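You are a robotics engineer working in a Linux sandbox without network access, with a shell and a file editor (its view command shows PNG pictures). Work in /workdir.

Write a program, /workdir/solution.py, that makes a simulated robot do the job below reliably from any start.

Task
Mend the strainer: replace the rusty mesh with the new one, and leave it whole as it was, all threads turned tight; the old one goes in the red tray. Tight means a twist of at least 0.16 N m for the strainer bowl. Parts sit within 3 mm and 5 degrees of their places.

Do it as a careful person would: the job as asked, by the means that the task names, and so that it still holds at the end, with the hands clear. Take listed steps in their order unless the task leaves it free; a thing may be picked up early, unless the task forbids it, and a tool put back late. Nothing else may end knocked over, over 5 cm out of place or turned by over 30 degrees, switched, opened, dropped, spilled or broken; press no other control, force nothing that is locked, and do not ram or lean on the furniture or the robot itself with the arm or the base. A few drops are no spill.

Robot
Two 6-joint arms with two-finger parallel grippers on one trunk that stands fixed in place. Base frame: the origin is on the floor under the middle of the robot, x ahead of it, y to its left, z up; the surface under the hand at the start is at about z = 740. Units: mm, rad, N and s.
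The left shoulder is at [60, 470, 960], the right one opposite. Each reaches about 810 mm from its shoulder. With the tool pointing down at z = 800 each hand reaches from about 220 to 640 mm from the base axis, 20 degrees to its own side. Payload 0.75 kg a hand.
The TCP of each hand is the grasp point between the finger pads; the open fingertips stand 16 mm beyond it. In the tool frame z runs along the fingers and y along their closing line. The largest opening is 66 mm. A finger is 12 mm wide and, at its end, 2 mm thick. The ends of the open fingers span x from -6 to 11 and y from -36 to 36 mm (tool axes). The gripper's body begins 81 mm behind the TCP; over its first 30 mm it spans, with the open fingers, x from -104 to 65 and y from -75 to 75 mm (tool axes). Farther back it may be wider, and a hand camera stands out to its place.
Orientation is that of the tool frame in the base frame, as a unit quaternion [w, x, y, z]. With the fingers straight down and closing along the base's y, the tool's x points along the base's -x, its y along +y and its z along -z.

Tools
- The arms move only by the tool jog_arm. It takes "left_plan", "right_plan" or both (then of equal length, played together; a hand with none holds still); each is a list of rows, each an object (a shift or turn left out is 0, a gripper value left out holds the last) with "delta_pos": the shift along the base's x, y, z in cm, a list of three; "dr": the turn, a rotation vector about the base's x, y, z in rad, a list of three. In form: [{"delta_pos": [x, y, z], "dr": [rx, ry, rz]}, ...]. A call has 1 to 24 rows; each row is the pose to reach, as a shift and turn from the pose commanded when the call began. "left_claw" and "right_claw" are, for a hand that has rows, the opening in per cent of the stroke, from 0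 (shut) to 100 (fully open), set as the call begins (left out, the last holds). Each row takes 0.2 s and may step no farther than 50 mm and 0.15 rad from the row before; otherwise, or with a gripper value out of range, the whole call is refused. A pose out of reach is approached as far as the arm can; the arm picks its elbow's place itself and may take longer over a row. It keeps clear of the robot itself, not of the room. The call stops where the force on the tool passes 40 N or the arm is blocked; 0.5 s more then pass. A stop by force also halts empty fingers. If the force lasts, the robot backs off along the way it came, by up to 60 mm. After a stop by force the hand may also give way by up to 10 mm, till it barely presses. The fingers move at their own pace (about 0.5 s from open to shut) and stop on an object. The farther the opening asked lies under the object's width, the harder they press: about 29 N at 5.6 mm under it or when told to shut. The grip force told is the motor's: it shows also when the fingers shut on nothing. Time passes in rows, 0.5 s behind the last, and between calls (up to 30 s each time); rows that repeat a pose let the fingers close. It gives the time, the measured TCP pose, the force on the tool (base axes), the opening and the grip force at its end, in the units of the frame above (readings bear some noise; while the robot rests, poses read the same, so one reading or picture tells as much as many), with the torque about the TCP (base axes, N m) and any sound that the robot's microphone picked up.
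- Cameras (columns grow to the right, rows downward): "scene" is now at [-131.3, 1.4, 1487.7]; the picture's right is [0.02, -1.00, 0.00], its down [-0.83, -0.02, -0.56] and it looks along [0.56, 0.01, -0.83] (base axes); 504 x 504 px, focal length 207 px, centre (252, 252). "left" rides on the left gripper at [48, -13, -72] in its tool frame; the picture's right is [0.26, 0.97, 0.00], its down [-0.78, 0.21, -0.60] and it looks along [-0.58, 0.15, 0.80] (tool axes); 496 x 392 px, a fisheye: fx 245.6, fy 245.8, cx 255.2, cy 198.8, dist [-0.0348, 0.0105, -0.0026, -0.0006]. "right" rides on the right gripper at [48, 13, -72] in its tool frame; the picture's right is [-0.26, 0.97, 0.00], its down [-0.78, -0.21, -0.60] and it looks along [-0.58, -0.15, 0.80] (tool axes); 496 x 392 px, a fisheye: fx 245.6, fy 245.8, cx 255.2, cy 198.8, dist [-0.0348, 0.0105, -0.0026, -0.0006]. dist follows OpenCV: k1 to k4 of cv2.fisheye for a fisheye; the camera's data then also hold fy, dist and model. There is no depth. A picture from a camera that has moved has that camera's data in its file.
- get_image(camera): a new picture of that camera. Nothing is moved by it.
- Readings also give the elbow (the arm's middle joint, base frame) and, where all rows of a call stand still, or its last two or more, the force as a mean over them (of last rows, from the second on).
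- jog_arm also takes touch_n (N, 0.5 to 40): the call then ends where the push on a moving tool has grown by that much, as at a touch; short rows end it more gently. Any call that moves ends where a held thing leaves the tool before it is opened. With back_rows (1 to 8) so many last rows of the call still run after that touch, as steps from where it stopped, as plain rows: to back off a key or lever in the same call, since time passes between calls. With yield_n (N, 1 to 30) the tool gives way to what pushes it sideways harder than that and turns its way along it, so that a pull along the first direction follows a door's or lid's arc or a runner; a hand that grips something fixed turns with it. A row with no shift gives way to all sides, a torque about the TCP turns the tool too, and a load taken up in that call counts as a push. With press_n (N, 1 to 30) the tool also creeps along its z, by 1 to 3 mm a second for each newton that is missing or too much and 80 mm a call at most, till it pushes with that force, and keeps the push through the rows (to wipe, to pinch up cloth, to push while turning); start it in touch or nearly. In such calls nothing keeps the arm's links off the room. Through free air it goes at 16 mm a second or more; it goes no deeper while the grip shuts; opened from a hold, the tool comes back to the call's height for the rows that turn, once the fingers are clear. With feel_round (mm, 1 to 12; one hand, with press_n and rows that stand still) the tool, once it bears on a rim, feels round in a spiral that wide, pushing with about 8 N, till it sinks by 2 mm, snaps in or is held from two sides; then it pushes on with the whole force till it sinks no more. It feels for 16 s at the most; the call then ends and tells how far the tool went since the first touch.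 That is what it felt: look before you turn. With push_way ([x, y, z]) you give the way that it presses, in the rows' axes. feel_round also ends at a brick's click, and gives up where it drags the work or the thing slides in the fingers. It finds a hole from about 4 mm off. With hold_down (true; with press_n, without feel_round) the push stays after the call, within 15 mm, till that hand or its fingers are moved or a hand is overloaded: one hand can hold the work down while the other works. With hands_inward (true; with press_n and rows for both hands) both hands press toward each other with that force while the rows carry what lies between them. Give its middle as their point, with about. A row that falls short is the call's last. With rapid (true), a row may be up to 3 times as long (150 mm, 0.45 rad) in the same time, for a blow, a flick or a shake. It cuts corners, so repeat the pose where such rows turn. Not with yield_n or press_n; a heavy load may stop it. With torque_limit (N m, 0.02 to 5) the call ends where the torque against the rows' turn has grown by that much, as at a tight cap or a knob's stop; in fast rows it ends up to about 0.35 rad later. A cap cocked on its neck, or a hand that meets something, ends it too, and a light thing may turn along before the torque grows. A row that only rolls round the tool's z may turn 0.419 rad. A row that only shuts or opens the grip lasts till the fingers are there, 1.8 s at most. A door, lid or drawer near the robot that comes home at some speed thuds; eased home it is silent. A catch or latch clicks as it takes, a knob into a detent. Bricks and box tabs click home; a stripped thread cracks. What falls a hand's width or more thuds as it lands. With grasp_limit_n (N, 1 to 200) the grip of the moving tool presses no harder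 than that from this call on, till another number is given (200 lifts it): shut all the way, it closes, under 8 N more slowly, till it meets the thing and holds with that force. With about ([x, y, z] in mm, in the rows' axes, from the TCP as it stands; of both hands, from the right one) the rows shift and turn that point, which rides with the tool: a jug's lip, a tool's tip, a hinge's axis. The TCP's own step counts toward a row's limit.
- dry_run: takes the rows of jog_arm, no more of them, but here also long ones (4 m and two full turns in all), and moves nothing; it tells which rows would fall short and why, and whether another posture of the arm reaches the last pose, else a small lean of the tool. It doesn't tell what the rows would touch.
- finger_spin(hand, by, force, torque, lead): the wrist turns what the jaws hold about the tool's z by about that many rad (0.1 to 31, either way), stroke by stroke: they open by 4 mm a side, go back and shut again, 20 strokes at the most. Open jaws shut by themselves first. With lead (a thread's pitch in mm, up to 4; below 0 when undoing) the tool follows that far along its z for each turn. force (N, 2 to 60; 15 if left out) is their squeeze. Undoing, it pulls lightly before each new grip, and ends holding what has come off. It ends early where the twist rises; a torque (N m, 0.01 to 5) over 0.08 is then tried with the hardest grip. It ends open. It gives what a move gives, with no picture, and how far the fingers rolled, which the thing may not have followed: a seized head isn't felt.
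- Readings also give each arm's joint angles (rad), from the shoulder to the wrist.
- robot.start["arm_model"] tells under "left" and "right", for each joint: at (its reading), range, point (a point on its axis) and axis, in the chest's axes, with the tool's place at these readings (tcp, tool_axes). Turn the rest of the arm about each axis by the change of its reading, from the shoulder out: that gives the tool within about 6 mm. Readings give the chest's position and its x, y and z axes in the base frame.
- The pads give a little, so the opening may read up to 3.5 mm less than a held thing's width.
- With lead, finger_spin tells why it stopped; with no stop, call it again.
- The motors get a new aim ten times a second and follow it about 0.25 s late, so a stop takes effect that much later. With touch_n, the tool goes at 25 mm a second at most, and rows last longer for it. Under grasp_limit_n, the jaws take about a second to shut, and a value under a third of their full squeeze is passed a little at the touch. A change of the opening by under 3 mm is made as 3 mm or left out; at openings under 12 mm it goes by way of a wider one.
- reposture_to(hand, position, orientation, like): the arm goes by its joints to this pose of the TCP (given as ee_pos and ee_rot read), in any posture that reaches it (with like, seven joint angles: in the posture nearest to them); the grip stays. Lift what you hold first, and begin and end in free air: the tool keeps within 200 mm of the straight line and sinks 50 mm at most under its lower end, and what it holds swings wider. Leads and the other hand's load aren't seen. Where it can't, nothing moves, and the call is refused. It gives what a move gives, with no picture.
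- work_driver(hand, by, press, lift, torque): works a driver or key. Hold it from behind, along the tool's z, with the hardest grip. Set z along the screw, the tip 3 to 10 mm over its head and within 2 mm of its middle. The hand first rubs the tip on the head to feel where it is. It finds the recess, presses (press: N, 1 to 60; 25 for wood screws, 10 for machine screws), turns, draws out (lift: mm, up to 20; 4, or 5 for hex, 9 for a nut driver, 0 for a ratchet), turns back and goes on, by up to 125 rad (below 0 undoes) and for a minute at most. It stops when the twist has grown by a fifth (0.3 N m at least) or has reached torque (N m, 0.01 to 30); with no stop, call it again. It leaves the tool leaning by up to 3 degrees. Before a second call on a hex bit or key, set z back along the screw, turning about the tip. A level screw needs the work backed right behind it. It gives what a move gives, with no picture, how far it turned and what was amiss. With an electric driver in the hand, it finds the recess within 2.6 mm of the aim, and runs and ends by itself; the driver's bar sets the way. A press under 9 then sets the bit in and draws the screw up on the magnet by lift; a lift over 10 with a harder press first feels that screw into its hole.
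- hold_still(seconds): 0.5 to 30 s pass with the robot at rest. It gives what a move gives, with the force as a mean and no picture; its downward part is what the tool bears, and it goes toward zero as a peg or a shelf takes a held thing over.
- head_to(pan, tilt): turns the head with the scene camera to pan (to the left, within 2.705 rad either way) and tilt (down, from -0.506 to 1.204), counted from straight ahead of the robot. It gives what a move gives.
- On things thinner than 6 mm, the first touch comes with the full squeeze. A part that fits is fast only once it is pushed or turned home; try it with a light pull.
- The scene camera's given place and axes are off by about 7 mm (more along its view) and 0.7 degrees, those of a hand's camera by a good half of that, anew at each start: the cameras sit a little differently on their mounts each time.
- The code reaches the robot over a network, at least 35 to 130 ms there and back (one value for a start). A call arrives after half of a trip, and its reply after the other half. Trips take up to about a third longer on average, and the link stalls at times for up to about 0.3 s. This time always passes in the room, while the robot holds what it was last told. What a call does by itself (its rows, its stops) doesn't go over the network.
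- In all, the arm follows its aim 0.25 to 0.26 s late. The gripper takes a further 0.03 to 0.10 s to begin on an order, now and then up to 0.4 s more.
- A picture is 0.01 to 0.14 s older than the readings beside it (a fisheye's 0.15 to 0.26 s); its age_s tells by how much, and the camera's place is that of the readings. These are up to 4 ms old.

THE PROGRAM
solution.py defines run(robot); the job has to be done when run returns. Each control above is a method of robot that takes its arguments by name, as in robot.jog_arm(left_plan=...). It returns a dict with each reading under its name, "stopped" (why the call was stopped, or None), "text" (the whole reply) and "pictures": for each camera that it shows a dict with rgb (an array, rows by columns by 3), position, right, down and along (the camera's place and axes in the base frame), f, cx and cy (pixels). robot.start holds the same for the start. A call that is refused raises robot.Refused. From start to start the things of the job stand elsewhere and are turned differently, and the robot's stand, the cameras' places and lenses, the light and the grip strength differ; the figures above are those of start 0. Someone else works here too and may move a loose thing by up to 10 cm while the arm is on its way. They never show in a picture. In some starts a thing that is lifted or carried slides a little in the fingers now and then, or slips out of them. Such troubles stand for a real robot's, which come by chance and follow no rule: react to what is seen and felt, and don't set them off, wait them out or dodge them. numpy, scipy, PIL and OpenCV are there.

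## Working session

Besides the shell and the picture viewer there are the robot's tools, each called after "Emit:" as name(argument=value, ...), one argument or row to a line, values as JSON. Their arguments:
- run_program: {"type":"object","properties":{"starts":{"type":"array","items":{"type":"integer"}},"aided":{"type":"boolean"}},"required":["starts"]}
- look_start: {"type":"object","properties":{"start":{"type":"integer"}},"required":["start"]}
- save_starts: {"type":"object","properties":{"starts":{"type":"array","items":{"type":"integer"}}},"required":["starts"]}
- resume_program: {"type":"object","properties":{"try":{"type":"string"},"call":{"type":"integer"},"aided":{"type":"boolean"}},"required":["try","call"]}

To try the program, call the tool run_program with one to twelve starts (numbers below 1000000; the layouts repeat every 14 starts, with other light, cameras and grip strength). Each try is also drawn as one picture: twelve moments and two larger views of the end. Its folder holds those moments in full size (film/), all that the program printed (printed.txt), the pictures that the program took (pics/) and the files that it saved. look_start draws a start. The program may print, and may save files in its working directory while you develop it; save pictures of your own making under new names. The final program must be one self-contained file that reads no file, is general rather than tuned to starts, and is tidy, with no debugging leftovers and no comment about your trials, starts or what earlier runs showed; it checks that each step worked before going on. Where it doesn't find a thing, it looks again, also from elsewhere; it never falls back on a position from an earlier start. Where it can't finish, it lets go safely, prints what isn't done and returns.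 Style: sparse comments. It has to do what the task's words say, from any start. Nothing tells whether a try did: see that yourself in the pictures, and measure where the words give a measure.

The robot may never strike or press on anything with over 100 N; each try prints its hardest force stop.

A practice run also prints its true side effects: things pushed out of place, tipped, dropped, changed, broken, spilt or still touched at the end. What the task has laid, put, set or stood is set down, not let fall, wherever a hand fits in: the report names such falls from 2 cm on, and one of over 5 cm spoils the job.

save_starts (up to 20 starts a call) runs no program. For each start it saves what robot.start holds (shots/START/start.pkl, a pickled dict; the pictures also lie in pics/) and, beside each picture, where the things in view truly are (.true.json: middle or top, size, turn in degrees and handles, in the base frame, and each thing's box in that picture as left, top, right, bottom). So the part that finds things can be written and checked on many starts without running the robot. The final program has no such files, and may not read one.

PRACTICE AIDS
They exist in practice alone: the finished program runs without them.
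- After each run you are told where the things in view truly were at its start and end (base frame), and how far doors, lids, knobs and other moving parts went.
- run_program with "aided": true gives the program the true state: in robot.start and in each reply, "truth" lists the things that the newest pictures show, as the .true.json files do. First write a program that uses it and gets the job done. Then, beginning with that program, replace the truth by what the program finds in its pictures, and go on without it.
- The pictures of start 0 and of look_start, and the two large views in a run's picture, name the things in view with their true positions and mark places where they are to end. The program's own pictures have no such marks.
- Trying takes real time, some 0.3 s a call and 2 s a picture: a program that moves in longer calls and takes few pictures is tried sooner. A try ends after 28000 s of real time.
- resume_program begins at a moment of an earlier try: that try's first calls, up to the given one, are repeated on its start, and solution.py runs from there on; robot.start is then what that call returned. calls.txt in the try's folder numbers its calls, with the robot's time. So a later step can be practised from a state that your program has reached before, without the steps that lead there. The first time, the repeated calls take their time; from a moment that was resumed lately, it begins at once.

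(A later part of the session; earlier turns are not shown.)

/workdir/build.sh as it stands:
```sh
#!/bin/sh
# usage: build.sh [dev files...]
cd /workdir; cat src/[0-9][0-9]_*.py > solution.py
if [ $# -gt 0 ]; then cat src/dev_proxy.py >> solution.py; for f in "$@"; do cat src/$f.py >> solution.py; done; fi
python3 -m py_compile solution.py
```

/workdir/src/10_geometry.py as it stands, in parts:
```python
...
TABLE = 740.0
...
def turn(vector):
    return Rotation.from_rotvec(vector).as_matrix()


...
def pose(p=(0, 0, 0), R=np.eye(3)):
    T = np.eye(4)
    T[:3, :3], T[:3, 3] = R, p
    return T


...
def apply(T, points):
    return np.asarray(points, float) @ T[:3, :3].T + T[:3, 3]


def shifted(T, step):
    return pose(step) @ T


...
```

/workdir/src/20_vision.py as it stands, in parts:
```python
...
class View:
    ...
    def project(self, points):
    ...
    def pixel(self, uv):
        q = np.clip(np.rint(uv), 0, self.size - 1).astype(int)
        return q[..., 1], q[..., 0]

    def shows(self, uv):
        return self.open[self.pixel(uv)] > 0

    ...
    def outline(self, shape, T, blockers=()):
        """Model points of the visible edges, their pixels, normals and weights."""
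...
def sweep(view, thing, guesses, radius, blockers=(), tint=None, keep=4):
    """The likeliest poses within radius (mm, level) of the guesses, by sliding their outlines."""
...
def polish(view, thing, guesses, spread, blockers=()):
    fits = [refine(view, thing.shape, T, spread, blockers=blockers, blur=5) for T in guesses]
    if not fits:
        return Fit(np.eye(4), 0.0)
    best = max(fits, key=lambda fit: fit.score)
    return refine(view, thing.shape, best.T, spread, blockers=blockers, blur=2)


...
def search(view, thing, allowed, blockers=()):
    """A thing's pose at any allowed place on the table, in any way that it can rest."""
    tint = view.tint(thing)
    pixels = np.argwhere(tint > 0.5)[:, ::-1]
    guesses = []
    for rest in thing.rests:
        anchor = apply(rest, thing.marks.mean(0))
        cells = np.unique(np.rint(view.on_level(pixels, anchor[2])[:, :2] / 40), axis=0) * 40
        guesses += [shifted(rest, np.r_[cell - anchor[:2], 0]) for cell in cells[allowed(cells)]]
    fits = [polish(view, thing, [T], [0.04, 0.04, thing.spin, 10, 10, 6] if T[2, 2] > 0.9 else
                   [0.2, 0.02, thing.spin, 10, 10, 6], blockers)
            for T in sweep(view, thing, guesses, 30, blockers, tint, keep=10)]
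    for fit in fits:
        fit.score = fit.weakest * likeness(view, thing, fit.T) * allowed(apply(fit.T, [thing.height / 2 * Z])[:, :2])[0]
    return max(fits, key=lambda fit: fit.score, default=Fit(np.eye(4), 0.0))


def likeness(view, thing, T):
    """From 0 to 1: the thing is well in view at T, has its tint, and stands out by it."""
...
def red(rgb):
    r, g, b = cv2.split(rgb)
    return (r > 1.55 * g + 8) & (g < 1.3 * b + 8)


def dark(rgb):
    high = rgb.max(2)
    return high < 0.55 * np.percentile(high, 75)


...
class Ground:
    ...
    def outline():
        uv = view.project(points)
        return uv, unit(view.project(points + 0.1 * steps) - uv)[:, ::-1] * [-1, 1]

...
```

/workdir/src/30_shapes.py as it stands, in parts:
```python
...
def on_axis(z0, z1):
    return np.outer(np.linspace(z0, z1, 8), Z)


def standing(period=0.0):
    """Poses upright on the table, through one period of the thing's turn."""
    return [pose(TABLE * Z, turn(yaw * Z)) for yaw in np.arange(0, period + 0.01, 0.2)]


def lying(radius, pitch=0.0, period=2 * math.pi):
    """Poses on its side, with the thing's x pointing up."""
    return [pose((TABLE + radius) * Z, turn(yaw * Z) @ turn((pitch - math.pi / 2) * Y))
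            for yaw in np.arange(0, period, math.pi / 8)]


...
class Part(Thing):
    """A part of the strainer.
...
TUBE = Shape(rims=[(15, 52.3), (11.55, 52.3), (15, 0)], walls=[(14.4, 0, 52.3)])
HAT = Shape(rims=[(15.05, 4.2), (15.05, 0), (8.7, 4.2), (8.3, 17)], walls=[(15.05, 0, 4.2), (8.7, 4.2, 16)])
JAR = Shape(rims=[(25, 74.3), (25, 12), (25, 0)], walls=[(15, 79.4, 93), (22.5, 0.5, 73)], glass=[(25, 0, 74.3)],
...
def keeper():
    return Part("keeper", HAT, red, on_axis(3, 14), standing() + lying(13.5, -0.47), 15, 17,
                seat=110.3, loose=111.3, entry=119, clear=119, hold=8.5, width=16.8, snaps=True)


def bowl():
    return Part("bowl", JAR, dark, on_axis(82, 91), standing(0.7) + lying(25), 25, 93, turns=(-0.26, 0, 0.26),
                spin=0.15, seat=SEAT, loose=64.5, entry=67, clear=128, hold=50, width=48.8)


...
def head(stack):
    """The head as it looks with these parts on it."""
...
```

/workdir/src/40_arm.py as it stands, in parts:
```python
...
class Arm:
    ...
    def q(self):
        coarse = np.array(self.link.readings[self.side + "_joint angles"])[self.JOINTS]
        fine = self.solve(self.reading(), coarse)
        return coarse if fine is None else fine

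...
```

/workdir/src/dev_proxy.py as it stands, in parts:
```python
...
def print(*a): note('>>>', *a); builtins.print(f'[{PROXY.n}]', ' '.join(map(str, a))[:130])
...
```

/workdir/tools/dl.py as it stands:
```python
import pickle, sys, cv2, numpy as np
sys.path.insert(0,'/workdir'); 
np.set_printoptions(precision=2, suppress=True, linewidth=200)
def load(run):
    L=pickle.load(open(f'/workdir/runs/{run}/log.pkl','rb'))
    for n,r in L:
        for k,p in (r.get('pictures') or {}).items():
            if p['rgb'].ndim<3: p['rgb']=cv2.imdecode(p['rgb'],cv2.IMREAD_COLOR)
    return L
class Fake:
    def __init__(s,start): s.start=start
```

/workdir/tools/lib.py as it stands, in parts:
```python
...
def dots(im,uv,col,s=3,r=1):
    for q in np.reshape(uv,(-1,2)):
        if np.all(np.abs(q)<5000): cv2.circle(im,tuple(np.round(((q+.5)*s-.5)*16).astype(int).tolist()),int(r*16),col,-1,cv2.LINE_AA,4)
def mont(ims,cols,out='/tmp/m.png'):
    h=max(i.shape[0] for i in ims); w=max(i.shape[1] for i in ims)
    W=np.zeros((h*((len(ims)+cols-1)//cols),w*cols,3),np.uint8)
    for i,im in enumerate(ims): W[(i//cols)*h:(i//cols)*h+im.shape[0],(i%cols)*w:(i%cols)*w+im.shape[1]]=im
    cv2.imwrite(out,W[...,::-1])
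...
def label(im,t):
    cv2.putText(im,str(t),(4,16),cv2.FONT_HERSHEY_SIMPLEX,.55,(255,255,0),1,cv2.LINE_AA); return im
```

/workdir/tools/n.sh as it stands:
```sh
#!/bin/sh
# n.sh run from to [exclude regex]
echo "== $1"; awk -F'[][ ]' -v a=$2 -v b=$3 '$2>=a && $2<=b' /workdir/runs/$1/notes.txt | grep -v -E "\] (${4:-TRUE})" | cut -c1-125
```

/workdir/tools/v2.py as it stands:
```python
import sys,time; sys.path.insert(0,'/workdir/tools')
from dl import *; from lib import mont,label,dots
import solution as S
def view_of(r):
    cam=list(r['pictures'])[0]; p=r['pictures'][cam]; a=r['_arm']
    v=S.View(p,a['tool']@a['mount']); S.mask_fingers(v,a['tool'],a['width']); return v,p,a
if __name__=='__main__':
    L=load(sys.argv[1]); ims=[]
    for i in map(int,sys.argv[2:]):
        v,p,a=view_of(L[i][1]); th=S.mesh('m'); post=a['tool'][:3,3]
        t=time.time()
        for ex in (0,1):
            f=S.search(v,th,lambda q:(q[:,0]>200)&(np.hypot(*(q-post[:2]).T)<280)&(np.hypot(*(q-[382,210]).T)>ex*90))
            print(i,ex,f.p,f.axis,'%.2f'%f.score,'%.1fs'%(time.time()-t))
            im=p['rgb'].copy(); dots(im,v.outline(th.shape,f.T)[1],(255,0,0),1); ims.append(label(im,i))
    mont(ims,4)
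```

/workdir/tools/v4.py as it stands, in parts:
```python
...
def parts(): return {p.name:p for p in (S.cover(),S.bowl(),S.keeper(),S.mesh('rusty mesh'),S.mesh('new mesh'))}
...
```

```bash
cd /workdir
grep -E ">>>.*(left the tool|no longer|not where)" runs/02[3-9]*/notes.txt runs/03*/notes.txt | sed -E 's/runs\///; s/\/notes.txt//; s/the (right|left) arm was stopped: //; s/; the commanded.*//; s/>>> While //' | cut -c1-140; cat > /tmp/t6.py <<'EOF'
import sys; sys.path.insert(0,'/workdir/tools')
from v4 import *
ims=[]; P=parts()
for run,idx,nm in (('033_start149',(172,175,178),'keeper'),('033_start147',(149,152,159),'bowl')):
    L=pickle.load(open('/workdir/runs/'+run+'/log.pkl','rb'))
    for i in idx:
        r=L[i][1]; side=r['_arm']['side']; p=r['pictures'][side]; p['rgb']=cv2.imdecode(p['rgb'],cv2.IMREAD_COLOR)
        v,p,a=view_of(r); im=p['rgb'].copy()
        ims.append(label(im,'%s %d'%(run[-3:],i)))
    del L
mont(ims,3)
EOF
python3 /tmp/t6.py
```

```text
025_start0:[154 236s] taking off the bowl: stopped in row 10 (right hand): the held thing left the tool
025_start0:[159 244s] taking off the bowl: the strainer is not where it was.
025_start3:[60 111s] fetching the new mesh: the new mesh is not where it was.
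025_start3:[178 341s] fetching the new mesh: the new mesh is not where it was.
030_start100:[240 360s] pressing on the keeper: the keeper is not where it was.
030_start102:[230 347s] pressing on the keeper: the keeper is not where it was.
030_start104:[223 326s] pressing on the keeper: the keeper is not where it was.
030_start107:[247 346s] pressing on the keeper: the keeper is not where it was.
031_start113:[170 278s] taking off the keeper: stopped in row 5 (right hand): the held thing left the tool
031_start130:[204 327s] putting the rusty mesh in the tray: the rusty mesh is not where it was.
032_start111:[348 536s] putting the rusty mesh in the tray: the rusty mesh is not where it was.
032_start124:[333 538s] putting the rusty mesh in the tray: the rusty mesh is not where it was.
033_start140:[66 127s] taking off the cover: stopped in row 9 (right hand): the held thing left the tool
033_start142:[135 240s] taking off the bowl: stopped in row 6 (right hand): the held thing left the tool
033_start142:[239 415s] putting on the new mesh: the new mesh is not where it was.
```

View /tmp/m.png

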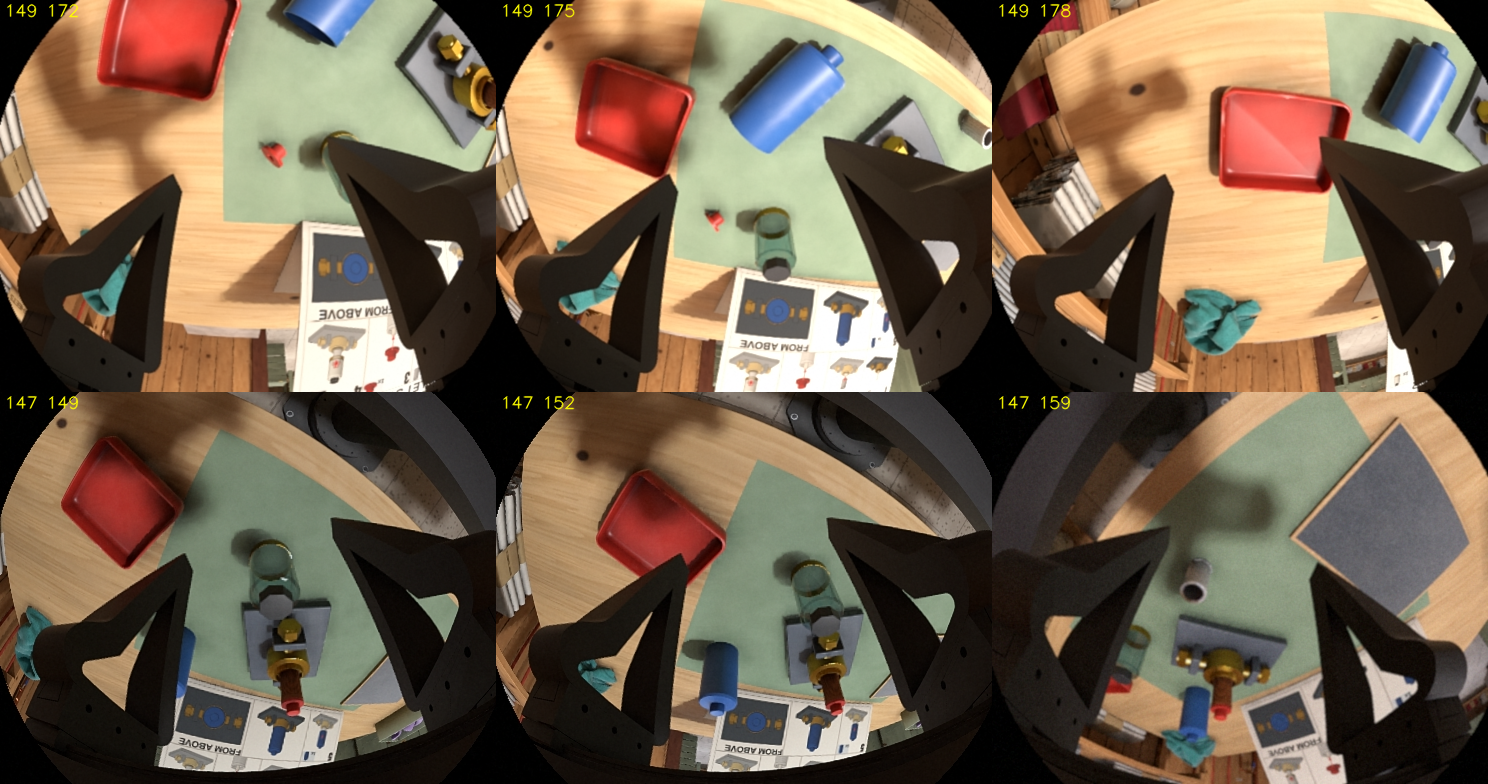

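```bash
cd /workdir && cat > tools/mkset.py <<'EOF'
"""collect pictures taken from above with an empty hand + true part places (program frame) -> /tmp/set_<run>.pkl"""
import sys; sys.path.insert(0,'/workdir/tools')
from v4 import *
import glob
NM={'strainer cover':'cover','strainer bowl':'bowl','mesh keeper':'keeper','rusty mesh':'rusty mesh','new mesh':'new mesh'}
P=parts()
for run in sys.argv[1:]:
    L=pickle.load(open('/workdir/runs/'+run+'/log.pkl','rb')); truth={}; out=[]; seen=set(); d=None
    for i,(n,r) in enumerate(L):
        for t in r.get('truth') or []: truth[t['name']]=t
        a=r.get('_arm')
        if not a or a['H'] is None or i<25 or a['held'] or a['width']<60 or a['tool'][2,3]<850 or a['tool'][2,2]>-.995: continue
        d=a['H'][:3,3]-truth['strainer head']['centre']; d[2]=0
        key=(a['side'],)+tuple(np.round(a['tool'][:3,3]/25))+tuple(a['stack'])
        if key in seen: continue
        seen.add(key)
        now={NM[t['name']]:(np.array(t['centre'])+d,t['yaw'],t['tilt']) for t in r.get('truth') or [] if t['name'] in NM and NM[t['name']] not in a['stack']}
        if now: out.append((run,i,{k:v for k,v in r.items() if k in ('pictures','_arm')},now,r['_snap']['things']['tray']['T']))
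    pickle.dump(out,open('/workdir/sets/%s.pkl'%run,'wb')); print(run,len(out)); del L
EOF
mkdir -p sets; python3 tools/mkset.py $(cd runs; ls -d 033_* 030_start10[0247] 031_start130)
cat > tools/ts.py <<'EOF'
"""search test. usage: ts.py part [max]"""
import sys; sys.path.insert(0,'/workdir/tools')
from v4 import *
import glob
P=parts(); nm=sys.argv[1]; part=P[nm]; rows=[]; ims=[]
items=[x for f in sorted(glob.glob('/workdir/sets/*.pkl')) for x in pickle.load(open(f,'rb')) if nm in x[3]]
todo=[]
for run,i,r,now,Tt in items:
    a=r['_arm']; c,yaw,tilt=now[nm]
    if np.hypot(*(c-a['tool'][:3,3])[:2])<170: todo.append((run,i,r,now,Tt))
mx=int(sys.argv[2]) if len(sys.argv)>2 else 24
ly=[x for x in todo if x[3][nm][2]>20]; up=[x for x in todo if x[3][nm][2]<=20]
pick=lambda l,n:[l[int(k)] for k in np.unique(np.linspace(0,len(l)-1,n).round())] if l else []
for run,i,r,now,Tt in pick(ly,mx//2)+pick(up,mx//2):
    a=r['_arm']; c,yaw,tilt=now[nm]; p=r['pictures'][a['side']]; p['rgb']=cv2.imdecode(p['rgb'],cv2.IMREAD_COLOR)
    v,p,a=view_of(r)
    if not v.shows(v.project(c[None]))[0]: continue
    others=[a['H'][:3,3]]+[x[0] for k,x in now.items() if k!=nm]
    allowed=lambda q:(np.hypot(*(q-a['tool'][:2,3]).T)<330)&(q[:,0]>200)&np.all([np.hypot(*(q-o[:2]).T)>45 for o in others],0)
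    t0=time.time(); f=S.search(v,part,allowed,[(S.head([P[n] for n in a['stack']]).shape,a['H'])])
    err=np.hypot(*(S.apply(f.T,part.height/2*S.Z)-c)[:2]); ft=np.degrees(np.arccos(np.clip(f.T[2,2],-1,1)))
    rows.append('%s/%d t%.0f>%.0f e%.0f s%.2f%s'%(run[-3:],i,tilt,ft,err,f.score,'' if err<15 and f.score>.5 and abs(ft-tilt)<25 else ' XX')); dt=time.time()-t0
    im=p['rgb'].copy(); dots(im,v.outline(part.shape,f.T)[1],(0,255,255),1,.5); u=v.project(c[None])[0].astype(int); x=np.clip(u[0]-62,0,496-124); y=np.clip(u[1]-62,0,392-124)
    ims.append(label(cv2.resize(im[y:y+124,x:x+124],None,fx=2,fy=2),'%s/%d'%(run[-3:],i)))
print(' | '.join(rows),'| %.1fs'%dt,'bad',sum('XX' in r for r in rows),'of',len(rows)); mont(ims[:24],6)
EOF
(python3 tools/ts.py keeper > /tmp/k.txt; cp /tmp/m.png /tmp/mk.png) & sleep 20; python3 tools/ts.py cover 16; wait; cat /tmp/k.txt; python3 tools/ts.py bowl
```

```text
030_start100 10
030_start102 10
030_start104 7
030_start107 15
031_start130 10
033_start140 3
033_start142 11
033_start144 14
033_start145 12
033_start147 15
033_start149 18
033_start151 19
033_start152 8
149/73 t90>89 e1 s0.70 | 149/76 t90>89 e16 s0.67 XX | 149/175 t90>89 e2 s0.74 | 149/181 t90>89 e17 s0.68 XX | 152/58 t90>89 e4 s0.88 | 152/61 t90>89 e6 s0.81 | 104/231 t0>0 e4 s0.61 | 142/162 t0>90 e20 s0.17 XX | 144/138 t0>2 e2 s0.69 | 147/84 t0>1 e3 s0.75 | 151/96 t0>0 e3 s0.81 | 151/456 t0>0 e3 s0.82 | 151/468 t0>1 e2 s0.54 | 0.8s bad 3 of 13
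149/172 t118>117 e102 s0.28 XX | 149/203 t118>117 e222 s0.16 XX | 152/150 t118>117 e6 s0.71 | 152/153 t118>117 e7 s0.76 | 100/245 t0>0 e5 s0.75 | 100/248 t0>1 e7 s0.80 | 102/235 t0>1 e1 s0.76 | 102/238 t0>1 e1 s0.77 | 104/228 t0>0 e8 s0.78 | 104/231 t0>1 e5 s0.78 | 107/252 t0>1 e2 s0.77 | 107/255 t0>1 e2 s0.80 | 144/169 t0>0 e2 s0.84 | 144/172 t0>0 e2 s0.78 | 151/228 t0>0 e9 s0.76 | 0.5s bad 2 of 15
142/162 t90>89 e3 s0.39 XX | 142/174 t90>89 e4 s0.55 | 151/155 t90>90 e6 s0.73 | 151/158 t90>90 e6 s0.72 | 151/161 t90>90 e5 s0.63 | 151/222 t90>90 e5 s0.71 | 151/225 t90>90 e5 s0.68 | 151/228 t90>90 e5 s0.62 | 151/231 t90>90 e295 s0.45 XX | 102/235 t0>1 e1 s0.74 | 142/140 t0>91 e314 s0.45 XX | 144/138 t0>0 e1 s0.75 | 144/141 t0>1 e1 s0.76 | 145/145 t0>1 e4 s0.69 | 147/149 t0>90 e229 s0.33 XX | 147/152 t0>2 e2 s0.44 XX | 147/155 t0>3 e27 s0.41 XX | 3.3s bad 6 of 17
```

```bash
cd /workdir && cat > /tmp/t7.py <<'EOF'
import sys; sys.path.insert(0,'/workdir/tools')
from v4 import *
import glob
P=parts(); nm=sys.argv[1]; part=P[nm]; ims=[]
items=[x for f in sorted(glob.glob('/workdir/sets/*.pkl')) for x in pickle.load(open(f,'rb')) if nm in x[3]]
for run,i,r,now,Tt in items:
    if '%s/%d'%(run[-3:],i) not in sys.argv[2:]: continue
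    a=r['_arm']; c,yaw,tilt=now[nm]; p=r['pictures'][a['side']]; p['rgb']=cv2.imdecode(p['rgb'],cv2.IMREAD_COLOR)
    v,p,a=view_of(r); bl=[(S.head([P[n] for n in a['stack']]).shape,a['H'])]
    G=[S.shifted(T,np.r_[(c-S.apply(T,part.height/2*S.Z))[:2],0]) for T in part.rests if (T[2,2]>.9)==(tilt<20)]
    f=S.polish(v,part,S.sweep(v,part,G,8,bl,keep=8),[.04,.04,part.spin,10,10,6] if tilt<20 else [.2,.02,part.spin,10,10,6],bl)
    col=v.rgb[v.pixel(v.project(S.apply(f.T,part.marks)))].mean(0)
    print(run[-3:],i,tilt,'score %.2f weakest %.2f like %.2f'%(f.score,f.weakest,S.likeness(v,part,f.T)),'rgb',col.round(),'p75',np.percentile(v.rgb.max(2),75).round())
    im=cv2.resize(p['rgb'],None,fx=3,fy=3,interpolation=cv2.INTER_CUBIC); raw=im.copy(); dots(im,v.outline(part.shape,f.T,bl)[1],(0,255,255),3,.6); u=(3*v.project(c[None])[0]).astype(int); x=np.clip(u[0]-170,0,1488-340); y=np.clip(u[1]-170,0,1176-340)
    ims+=[label(raw[y:y+340,x:x+340].copy(),'%s/%d'%(run[-3:],i)),im[y:y+340,x:x+340]]
mont(ims,4)
EOF
python3 /tmp/t7.py bowl 142/162 151/231 142/140 147/149 147/152 147/155
```

```text
142 140 0 score 0.57 weakest 0.52 like 0.78 rgb [49. 27.  6.] p75 165.0
142 162 90 score 0.71 weakest 0.71 like 0.54 rgb [125. 116. 112.] p75 202.0
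147 149 0 score 0.79 weakest 0.75 like 0.24 rgb [84. 83. 85.] p75 138.0
147 152 0 score 0.77 weakest 0.72 like 0.40 rgb [86. 86. 88.] p75 149.0
147 155 0 score 0.82 weakest 0.79 like 0.26 rgb [120. 119. 121.] p75 150.0
151 231 90 score 0.76 weakest 0.74 like 0.36 rgb [37. 36. 30.] p75 150.0
```

View /tmp/m.png

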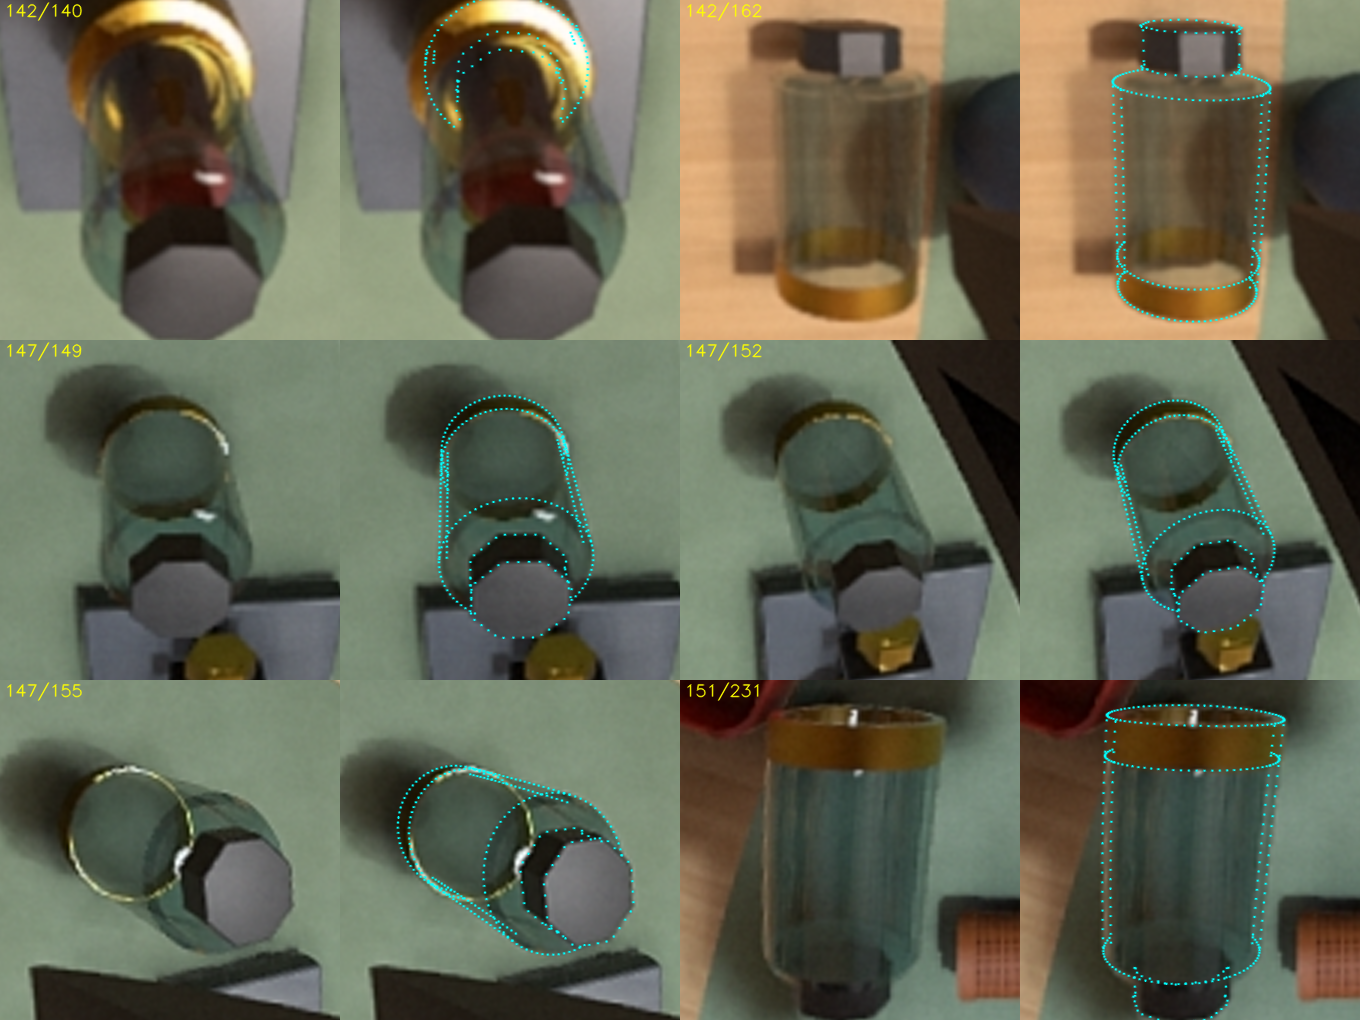

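```bash
cd /workdir && python3 - <<'EOF'
def sub(path, old, new):
    s=open(path).read(); assert s.count(old)==1, (path, old, s.count(old))
    open(path,'w').write(s.replace(old,new))
V='src/20_vision.py'; Sh='src/30_shapes.py'
sub(V,'''def dark(rgb):
    high = rgb.max(2)
    return high < 0.55 * np.percentile(high, 75)
''','''def red_speck(rgb):
    _, labels, stats, _ = cv2.connectedComponentsWithStats(red(rgb).astype(np.uint8))
    return stats[labels, cv2.CC_STAT_AREA] < 1800
''')
sub(Sh,'''Part("keeper", HAT, red, on_axis(3, 14), standing() + lying(13.5, -0.47), 15, 17,''',
'''Part("keeper", HAT, red_speck, on_axis(3, 14), standing() + upended(17) + lying(13.5, -0.47), 15, 17,''')
sub(Sh,'JAR, dark, on_axis(82, 91)','JAR, anything, on_axis(10, 90)')
sub(Sh,'''def lying(''','''def upended(height):
    return [pose((TABLE + height) * Z, turn(math.pi * X))]


def lying(''')
sub(V,'if T[2, 2] > 0.9 else','if abs(T[2, 2]) > 0.9 else')
EOF
./build.sh none; sed -i 's/<170: todo/<200: todo/' tools/ts.py; (python3 tools/ts.py keeper 40 > /tmp/k.txt; cp /tmp/m.png /tmp/mk.png) & python3 tools/ts.py bowl 24; wait; cat /tmp/k.txt
```

```text
142/162 t90>89 e3 s0.71 | 142/165 t90>90 e2 s0.60 | 142/174 t90>89 e4 s0.67 | 151/155 t90>1 e19 s0.43 XX | 151/158 t90>90 e6 s0.73 | 151/161 t90>90 e5 s0.64 | 151/222 t90>90 e5 s0.70 | 151/225 t90>90 e6 s0.69 | 151/228 t90>90 e5 s0.62 | 151/231 t90>91 e4 s0.74 | 102/235 t0>1 e1 s0.74 | 142/140 t0>91 e312 s0.45 XX | 144/138 t0>0 e1 s0.75 | 145/142 t0>1 e3 s0.71 | 145/145 t0>1 e4 s0.73 | 147/149 t0>1 e0 s0.75 | 147/155 t0>1 e0 s0.79 | 147/163 t0>1 e0 s0.81 | 149/175 t0>0 e2 s0.68 | 8.6s bad 2 of 19
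149/172 t118>116 e4 s0.69 | 149/175 t118>117 e3 s0.49 XX | 149/203 t118>117 e4 s0.68 | 152/150 t118>117 e6 s0.71 | 152/153 t118>117 e7 s0.76 | 100/245 t0>0 e5 s0.75 | 100/248 t0>179 e8 s0.80 XX | 102/235 t0>180 e3 s0.79 XX | 102/238 t0>1 e1 s0.77 | 104/228 t0>0 e8 s0.78 | 104/231 t0>1 e5 s0.78 | 107/252 t0>1 e2 s0.77 | 107/255 t0>1 e2 s0.80 | 144/169 t0>0 e2 s0.84 | 144/172 t0>0 e2 s0.78 | 151/228 t0>0 e9 s0.76 | 0.3s bad 3 of 16
```

```bash
cd /workdir && cat > /tmp/t8.py <<'EOF'
import sys; sys.path.insert(0,'/workdir/tools')
from v4 import *
P=parts(); part=P['keeper']; ims=[]
for run,idx,c in (('033_start142',(205,208,211),(397,83)),('030_start100',(245,248),None),('030_start102',(235,238),None),('033_start152',(150,153),None)):
    L=pickle.load(open('/workdir/runs/'+run+'/log.pkl','rb'))
    for i in idx:
        r=L[i][1]; side=r['_arm']['side']; p=r['pictures'][side]; p['rgb']=cv2.imdecode(p['rgb'],cv2.IMREAD_COLOR)
        v,p,a=view_of(r); out=[]; allr=list(part.rests)
        for rests in (allr[:1],allr[1:2],allr[2:]):
            part.rests=rests; f=S.search(v,part,lambda q:np.hypot(*(q-a['tool'][:2,3]).T)<200); out.append(f)
        part.rests=allr
        print(run[-3:],i,['%.2f z%.0f'%(f.score,S.apply(f.T,8.5*S.Z)[2]) for f in out])
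        f=max(out,key=lambda f:f.score); im=cv2.resize(p['rgb'],None,fx=5,fy=5,interpolation=cv2.INTER_CUBIC); u=(5*v.project(f.p[None])[0]).astype(int); x=u[0]-130; y=u[1]-130
        ims.append(label(im[y:y+260,x:x+260].copy(),'%s/%d'%(run[-3:],i)))
    del L
mont(ims,5)
EOF
python3 /tmp/t8.py
```

```text
142 205 ['0.55 z752', '0.72 z746', '0.67 z749']
142 208 ['0.54 z759', '0.79 z747', '0.48 z757']
142 211 ['0.55 z755', '0.74 z746', '0.65 z750']
100 245 ['0.77 z747', '0.73 z740', '0.69 z746']
100 248 ['0.81 z748', '0.82 z737', '0.61 z742']
102 235 ['0.76 z748', '0.80 z740', '0.48 z748']
102 238 ['0.77 z747', '0.77 z738', '0.56 z744']
152 150 ['0.47 z745', '0.42 z747', '0.71 z749']
152 153 ['0.38 z748', '0.40 z740', '0.76 z749']
```

View /tmp/m.png

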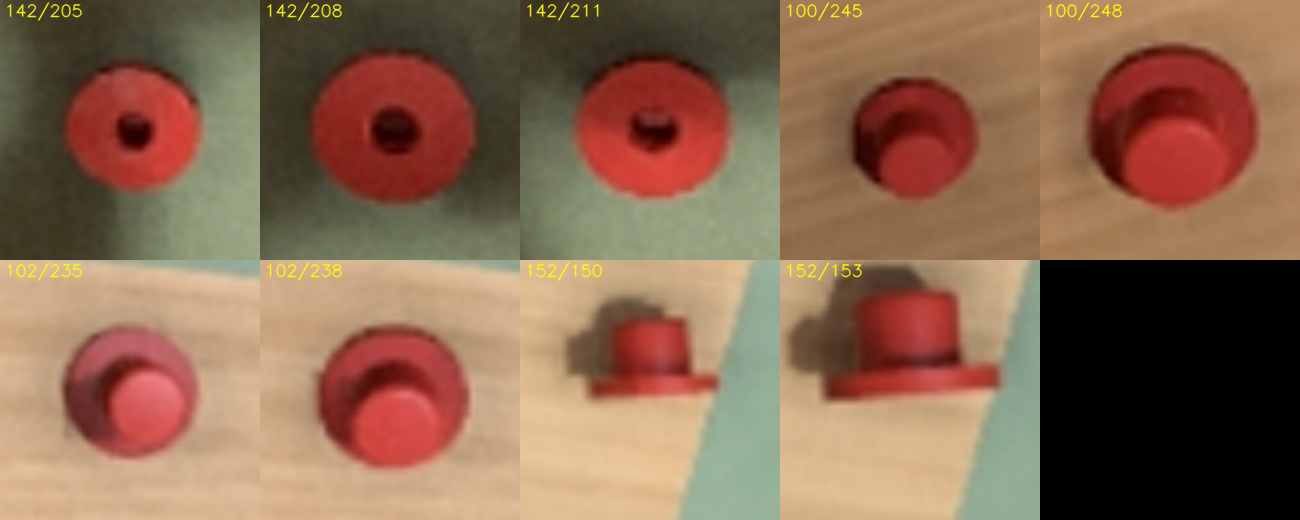

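```bash
cd /workdir && sed -i 's/HAT = Shape(rims=\[(15.05, 4.2), (15.05, 0), (8.7, 4.2), (8.3, 17)\], walls/HAT = Shape(rims=[(15.05, 4.2), (15.05, 0), (4.2, 0), (8.7, 4.2), (8.3, 17)],\n            walls/' src/30_shapes.py && ./build.sh none && python3 /tmp/t8.py; tools/n.sh 033_start145 194 240 "align|bear|held|head" | cut -c1-120; tools/n.sh 033_start151 217 256 "align|bear|head" | cut -c1-120;  tools/n.sh 033_start151 575 600 "bear|TRUE" | cut -c1-120
```

```text
142 205 ['0.55 z752', '0.76 z745', '0.66 z749']
142 208 ['0.54 z759', '0.80 z747', '0.47 z756']
142 211 ['0.55 z755', '0.73 z746', '0.62 z750']
100 245 ['0.77 z747', '0.69 z740', '0.63 z746']
100 248 ['0.81 z748', '0.73 z737', '0.55 z744']
102 235 ['0.76 z748', '0.74 z740', '0.48 z749']
102 238 ['0.77 z747', '0.69 z738', '0.51 z745']
152 150 ['0.47 z745', '0.46 z748', '0.71 z749']
152 153 ['0.38 z748', '0.40 z741', '0.76 z749']
== 033_start145
[194 331s] INJECT drop rusty mesh
[194 331s] TRUE (rusty mesh (512.0 -361.0 755.0) -120.0 90)
[194 331s] >>> While putting the rusty mesh in the tray: INJECTED DROP.
[199 338s] search rusty mesh [ 560.2 -375.   822.6] [ 488.4 -350.2  752.2] [ 0.9 -0.5 -0. ] 0.736
[202 344s] search rusty mesh [ 510.8 -363.6  752.2] [ 487.3 -350.8  752.8] [ 0.9 -0.5  0. ] 0.822
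[205 352s] rusty mesh [ 486.1 -351.2  752.1] [ 49.2 -29.3   0.3] 0.681 0.579
[207 354s] rusty mesh [ 485.8 -351.7  752.3] [ 49.2 -29.3   1.2] 0.801 0.79
[209 356s] rusty mesh [ 485.6 -351.6  752.1] [ 49.1 -29.5   0.8] 0.771 0.767
[211 358s] rusty mesh [ 486.  -351.9  752.1] [ 49.1 -29.2   4. ] 0.767 0.75
[213 359s] rusty mesh [ 486.  -351.6  752.2] [ 49.1 -29.4   3.2] 0.777 0.75
[215 361s] gripped 28
[217 364s] park [ 270. -240.  740.] 0.7 0.75
[221 375s] down 18 0.716
[222 376s] down 9 1.21
[223 379s] down 0 0.513
[223 379s] >>> While putting the rusty mesh in the tray: the right arm cannot reach [ 270. -240.  785.].
[223 379s] park [ 270. -240.  740.] 0.7 0.75
[226 385s] down 18 -0.282
[227 387s] down 9 -0.714
[228 389s] down 0 0.549
[228 389s] >>> While putting the rusty mesh in the tray: the right arm cannot reach [ 270. -241.  785.].
[228 389s] park [ 270. -240.  740.] 0.7 0.75
[231 394s] down 18 0.369
[232 396s] down 9 0.686
[233 398s] down 0 2.53
[237 402s] rusty mesh [ 275.6 -241.1  741.1] [ 0.4  0.3 57.3] 0.826 0.803
[239 406s] grip rusty mesh 1 0.14 0
== 033_start151
[217 358s] INJECT drop rusty mesh
[217 358s] TRUE (rusty mesh (382.0 -182.0 754.0) 24 90)
[217 358s] >>> While putting the rusty mesh in the tray: INJECTED DROP.
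[222 366s] search rusty mesh [ 320.7 -194.3  825.8] [ 263.8 -300.4  755.8] [-0. -1.  0.] 0.479
[225 371s] search rusty mesh [ 360. -230.  740.] [ 298.5 -317.1  755.4] [-1.   0.1 -0. ] 0.478
[228 376s] search rusty mesh [ 500. -230.  740.] [ 376.3 -158.8  755. ] [ 0.4 -0.9 -0. ] 0.625
[231 382s] search rusty mesh [ 387.9 -182.3  754.9] [ 375.8 -160.1  756.3] [ 0.4 -0.9  0. ] 0.824
[235 393s] rusty mesh [ 376.3 -162.4  755.9] [ 24.  -52.    0.8] 0.881 0.871
[237 396s] rusty mesh [ 375.5 -163.   755.1] [ 24.1 -52.    1.2] 0.853 0.843
[239 398s] rusty mesh [ 375.5 -163.2  755.3] [ 24.2 -51.9   1.3] 0.849 0.838
[240 400s] !! {'stopped': 'stopped in row 5 (right hand): the force on the tool passed its limit at 40 N (the readings a
[240 400s] >>> While putting the rusty mesh in the tray: the right arm was stopped: stopped in row 5 (right hand): the f
[245 409s] rusty mesh [ 376.4 -162.2  755.4] [ 23.8 -52.1   1.6] 0.88 0.87
[247 411s] rusty mesh [ 376.1 -162.6  755.2] [ 23.8 -52.1   1.5] 0.894 0.879
[249 413s] rusty mesh [ 363.2 -155.3  755.2] [ 18.7 -54.    3.8] 0.803 0.797
[251 416s] rusty mesh [ 364.5 -156.8  755.3] [ 22.2 -52.8   0.3] 0.872 0.803
[252 417s] !! {'stopped': 'stopped in row 4 (right hand): the force on the tool passed its limit at 40 N (the readings a
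[252 417s] >>> While putting the rusty mesh in the tray: the right arm was stopped: stopped in row 4 (right hand): the f
== 033_start151
[576 822s] held [ 34.5  -0.3 122.7] [-16.    0.1 -55. ] 0.733
[576 822s] head [395.8 -64.8 737.2] [-0.2  0.6 57.3] 0.759 0.683
[576 822s] rel cover [  1.   -0.2 135.6] [-0.2 -0.4]
[576 822s] align [-0.8 -0.6  1.7] 0.523
[577 824s] work 126.3 0 124.8
[578 824s] held [ 33.6  -0.5 123.1] [-15.6   0.2 -55.1] 0.748
[578 824s] head [395.5 -65.  737.2] [-0.2  0.6 57.3] 0.744 0.66
[578 824s] rel cover [ -1.3   1.1 124.7] [ 0.  -0.4]
[579 826s] work 117.3 0 118.1
[580 826s] held [ 33.2  -0.6 123.3] [-15.4   0.3 -55.2] 0.741
[580 826s] head [395.6 -65.3 737.7] [-0.2  0.5 57.3] 0.755 0.674
[580 826s] rel cover [ -1.2   1.  117.6] [-0.1 -0.1]
[581 830s] work 56 0 63.6
[582 834s] work 56 2 62.3
[583 834s] held [ 30.5  -1.2 124. ] [-14.1   0.6 -55.5] 0.724
[583 834s] head [395.  -65.4 738.7] [ 0.   0.5 57.3] 0.7 0.625
[583 834s] rel cover [ 0.1  0.3 61.3] [-2.   0.3]
[584 836s] press 5 61.8
[585 837s] press 7.5 62.6
[586 838s] press 10 63.8
[587 839s] press 12.5 64.8
[588 840s] press 15 66
[589 842s] press 17.5 66.8
[590 843s] press 20 66.7
[591 844s] press 22.5 65.9
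[592 846s] press 25 64.1
[593 847s] !! {'stopped': 'stopped in row 3 (right hand): the force on the tool passed its limit at 40 N (the readings a
[593 847s] >>> While pressing on the cover: the right arm was stopped: stopped in row 3 (right hand): the force on the t
[598 854s] grip cover 1 0.28 0
```

```bash
cd /workdir && grep INJECT runs/033_start151/notes.txt | cut -c1-70; tools/n.sh 033_start151 598 626 "bear|TRUE|head|held|align" | cut -c1-100; cat > /tmp/t9.py <<'EOF'
import sys; sys.path.insert(0,'/workdir/tools')
from v4 import *
np.set_printoptions(precision=3,suppress=True,linewidth=200)
L=pickle.load(open('/workdir/runs/033_start151/log.pkl','rb'))
for i in range(579,595):
    n,r=L[i]
    if n!='jog_arm': continue
    s=r['_snap']['arms']['right']
    print(i,np.round(r['right_ee_pos'],1),np.array(r['right_joint angles']),'F',r['right_ft_force'],'w',r['right_grip_width'],'trim',np.round(s['trim']*1e3))
ims=[]
for i in (580,583):
    r=L[i][1]; ims.append(cv2.imdecode(r['pictures']['right']['rgb'],cv2.IMREAD_COLOR))
mont(ims,2)
L=pickle.load(open('/workdir/runs/033_start145/log.pkl','rb'))
for i in (221,222,223): print(np.array(L[i][1]['right_joint angles']))
print(np.array(L[0][1]['arm_model']['right']['range']).T)
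EOF
python3 /tmp/t9.py
```

```text
[150 254s] INJECT drop bowl
[150 254s] >>> While taking off the bowl: INJECTED DROP.
[189 313s] INJECT tray [79.7  6.6  0. ]
[217 358s] INJECT drop rusty mesh
[217 358s] >>> While putting the rusty mesh in the tray: INJECTED DROP
== 033_start151
[598 854s] grip cover 1 0.28 0
[609 867s] gripped 20.1
[611 868s] press 5 58.7
[612 870s] press 7.5 58.7
[613 871s] press 10 58.7
[614 872s] press 12.5 58.7
[615 874s] !! {'heard': 'snap'}
[615 874s] press 15 57.8
[619 878s] ===== checking the work
[625 887s] rusty mesh [ 294.3 -371.1  749. ] [-0.3  0.4 57.3] 0.784 0.737
[625 887s] tray [ 300.6 -372.4  739.1] 0.588 0.503 0.902
[626 890s] ===== end
579 [393.1 -66.3 978.8] [ 0.906  0.424  0.     1.269 -0.068  1.208  0.021] F [-1.0, -3.0, 0.9] w 20.1 trim [  11.  -57.  163.  -48. -123.   44.]
581 [391.3 -68.  924.6] [ 0.904  0.452  0.     1.408 -0.068  1.035  0.01 ] F [2.9, 3.1, 5.7] w 20.1 trim [  11.  -57.  163.  -48. -123.   44.]
582 [391.1 -67.9 923.3] [ 0.904  0.452  0.     1.415 -0.068  1.025  0.012] F [11.9, 12.1, 0.9] w 20.1 trim [  11.  -57.  163.  -48. -123.   44.]
584 [390.3 -69.6 923.6] [ 0.902  0.44   0.     1.436 -0.063  1.009  0.009] F [16.0, 18.9, 7.2] w 20.1 trim [  11.  -57.  163.  -48. -123.   44.]
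585 [388.9 -71.5 924.3] [ 0.901  0.422  0.     1.461 -0.063  0.986  0.007] F [16.9, 17.6, 9.0] w 20.1 trim [  11.  -57.  163.  -48. -123.   44.]
586 [387.8 -73.8 925.3] [ 0.899  0.408  0.     1.484 -0.059  0.967  0.005] F [14.5, 16.3, 11.0] w 20.1 trim [  11.  -57.  163.  -48. -123.   44.]
587 [386.2 -76.3 926.1] [ 0.897  0.394  0.     1.506 -0.056  0.951 -0.002] F [16.1, 16.3, 13.2] w 20.1 trim [  11.  -57.  163.  -48. -123.   44.]
588 [384.8 -78.9 926.9] [ 0.892  0.377  0.     1.532 -0.047  0.93  -0.012] F [16.0, 16.3, 16.1] w 20.1 trim [  11.  -57.  163.  -48. -123.   44.]
589 [383.  -82.3 927.5] [ 0.89   0.36   0.     1.559 -0.042  0.911 -0.019] F [16.8, 17.6, 19.8] w 20.1 trim [  11.  -57.  163.  -48. -123.   44.]
590 [380.5 -85.7 927.1] [ 0.885  0.34   0.     1.593 -0.033  0.885 -0.03 ] F [18.0, 19.5, 22.4] w 20.1 trim [  11.  -57.  163.  -48. -123.   44.]
591 [378.  -89.9 926. ] [ 0.881  0.325  0.     1.623 -0.021  0.864 -0.044] F [18.6, 19.5, 23.4] w 20.1 trim [  11.  -57.  163.  -48. -123.   44.]
592 [375.  -94.2 924. ] [ 0.878  0.307  0.     1.658 -0.017  0.84  -0.049] F [18.9, 20.5, 26.4] w 20.1 trim [  11.  -57.  163.  -48. -123.   44.]
593 [372.4 -96.9 924.5] [ 0.878  0.29   0.     1.688 -0.016  0.817 -0.052] F [-1.5, -2.0, -3.5] w 20.4 trim [  11.  -57.  163.  -48. -123.   44.]
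594 [ 369.9 -101.   925. ] [ 0.88   0.257  0.     1.744 -0.024  0.754 -0.035] F [13.3, 14.6, 1.6] w 20.4 trim [  11.  -57.  163.  -48. -123.   44.]
[ 0.349  0.312  0.     2.581  1.827  0.792 -2.932]
[ 0.347  0.349  0.     2.587  1.861  0.801 -2.972]
[ 0.347  0.396  0.     2.578  1.908  0.812 -3.039]
[[-3.054 -1.815  0.     0.035 -3.054 -1.833 -3.054]
 [ 3.054  1.222  0.     3.107  3.054  2.199  3.054]]
```

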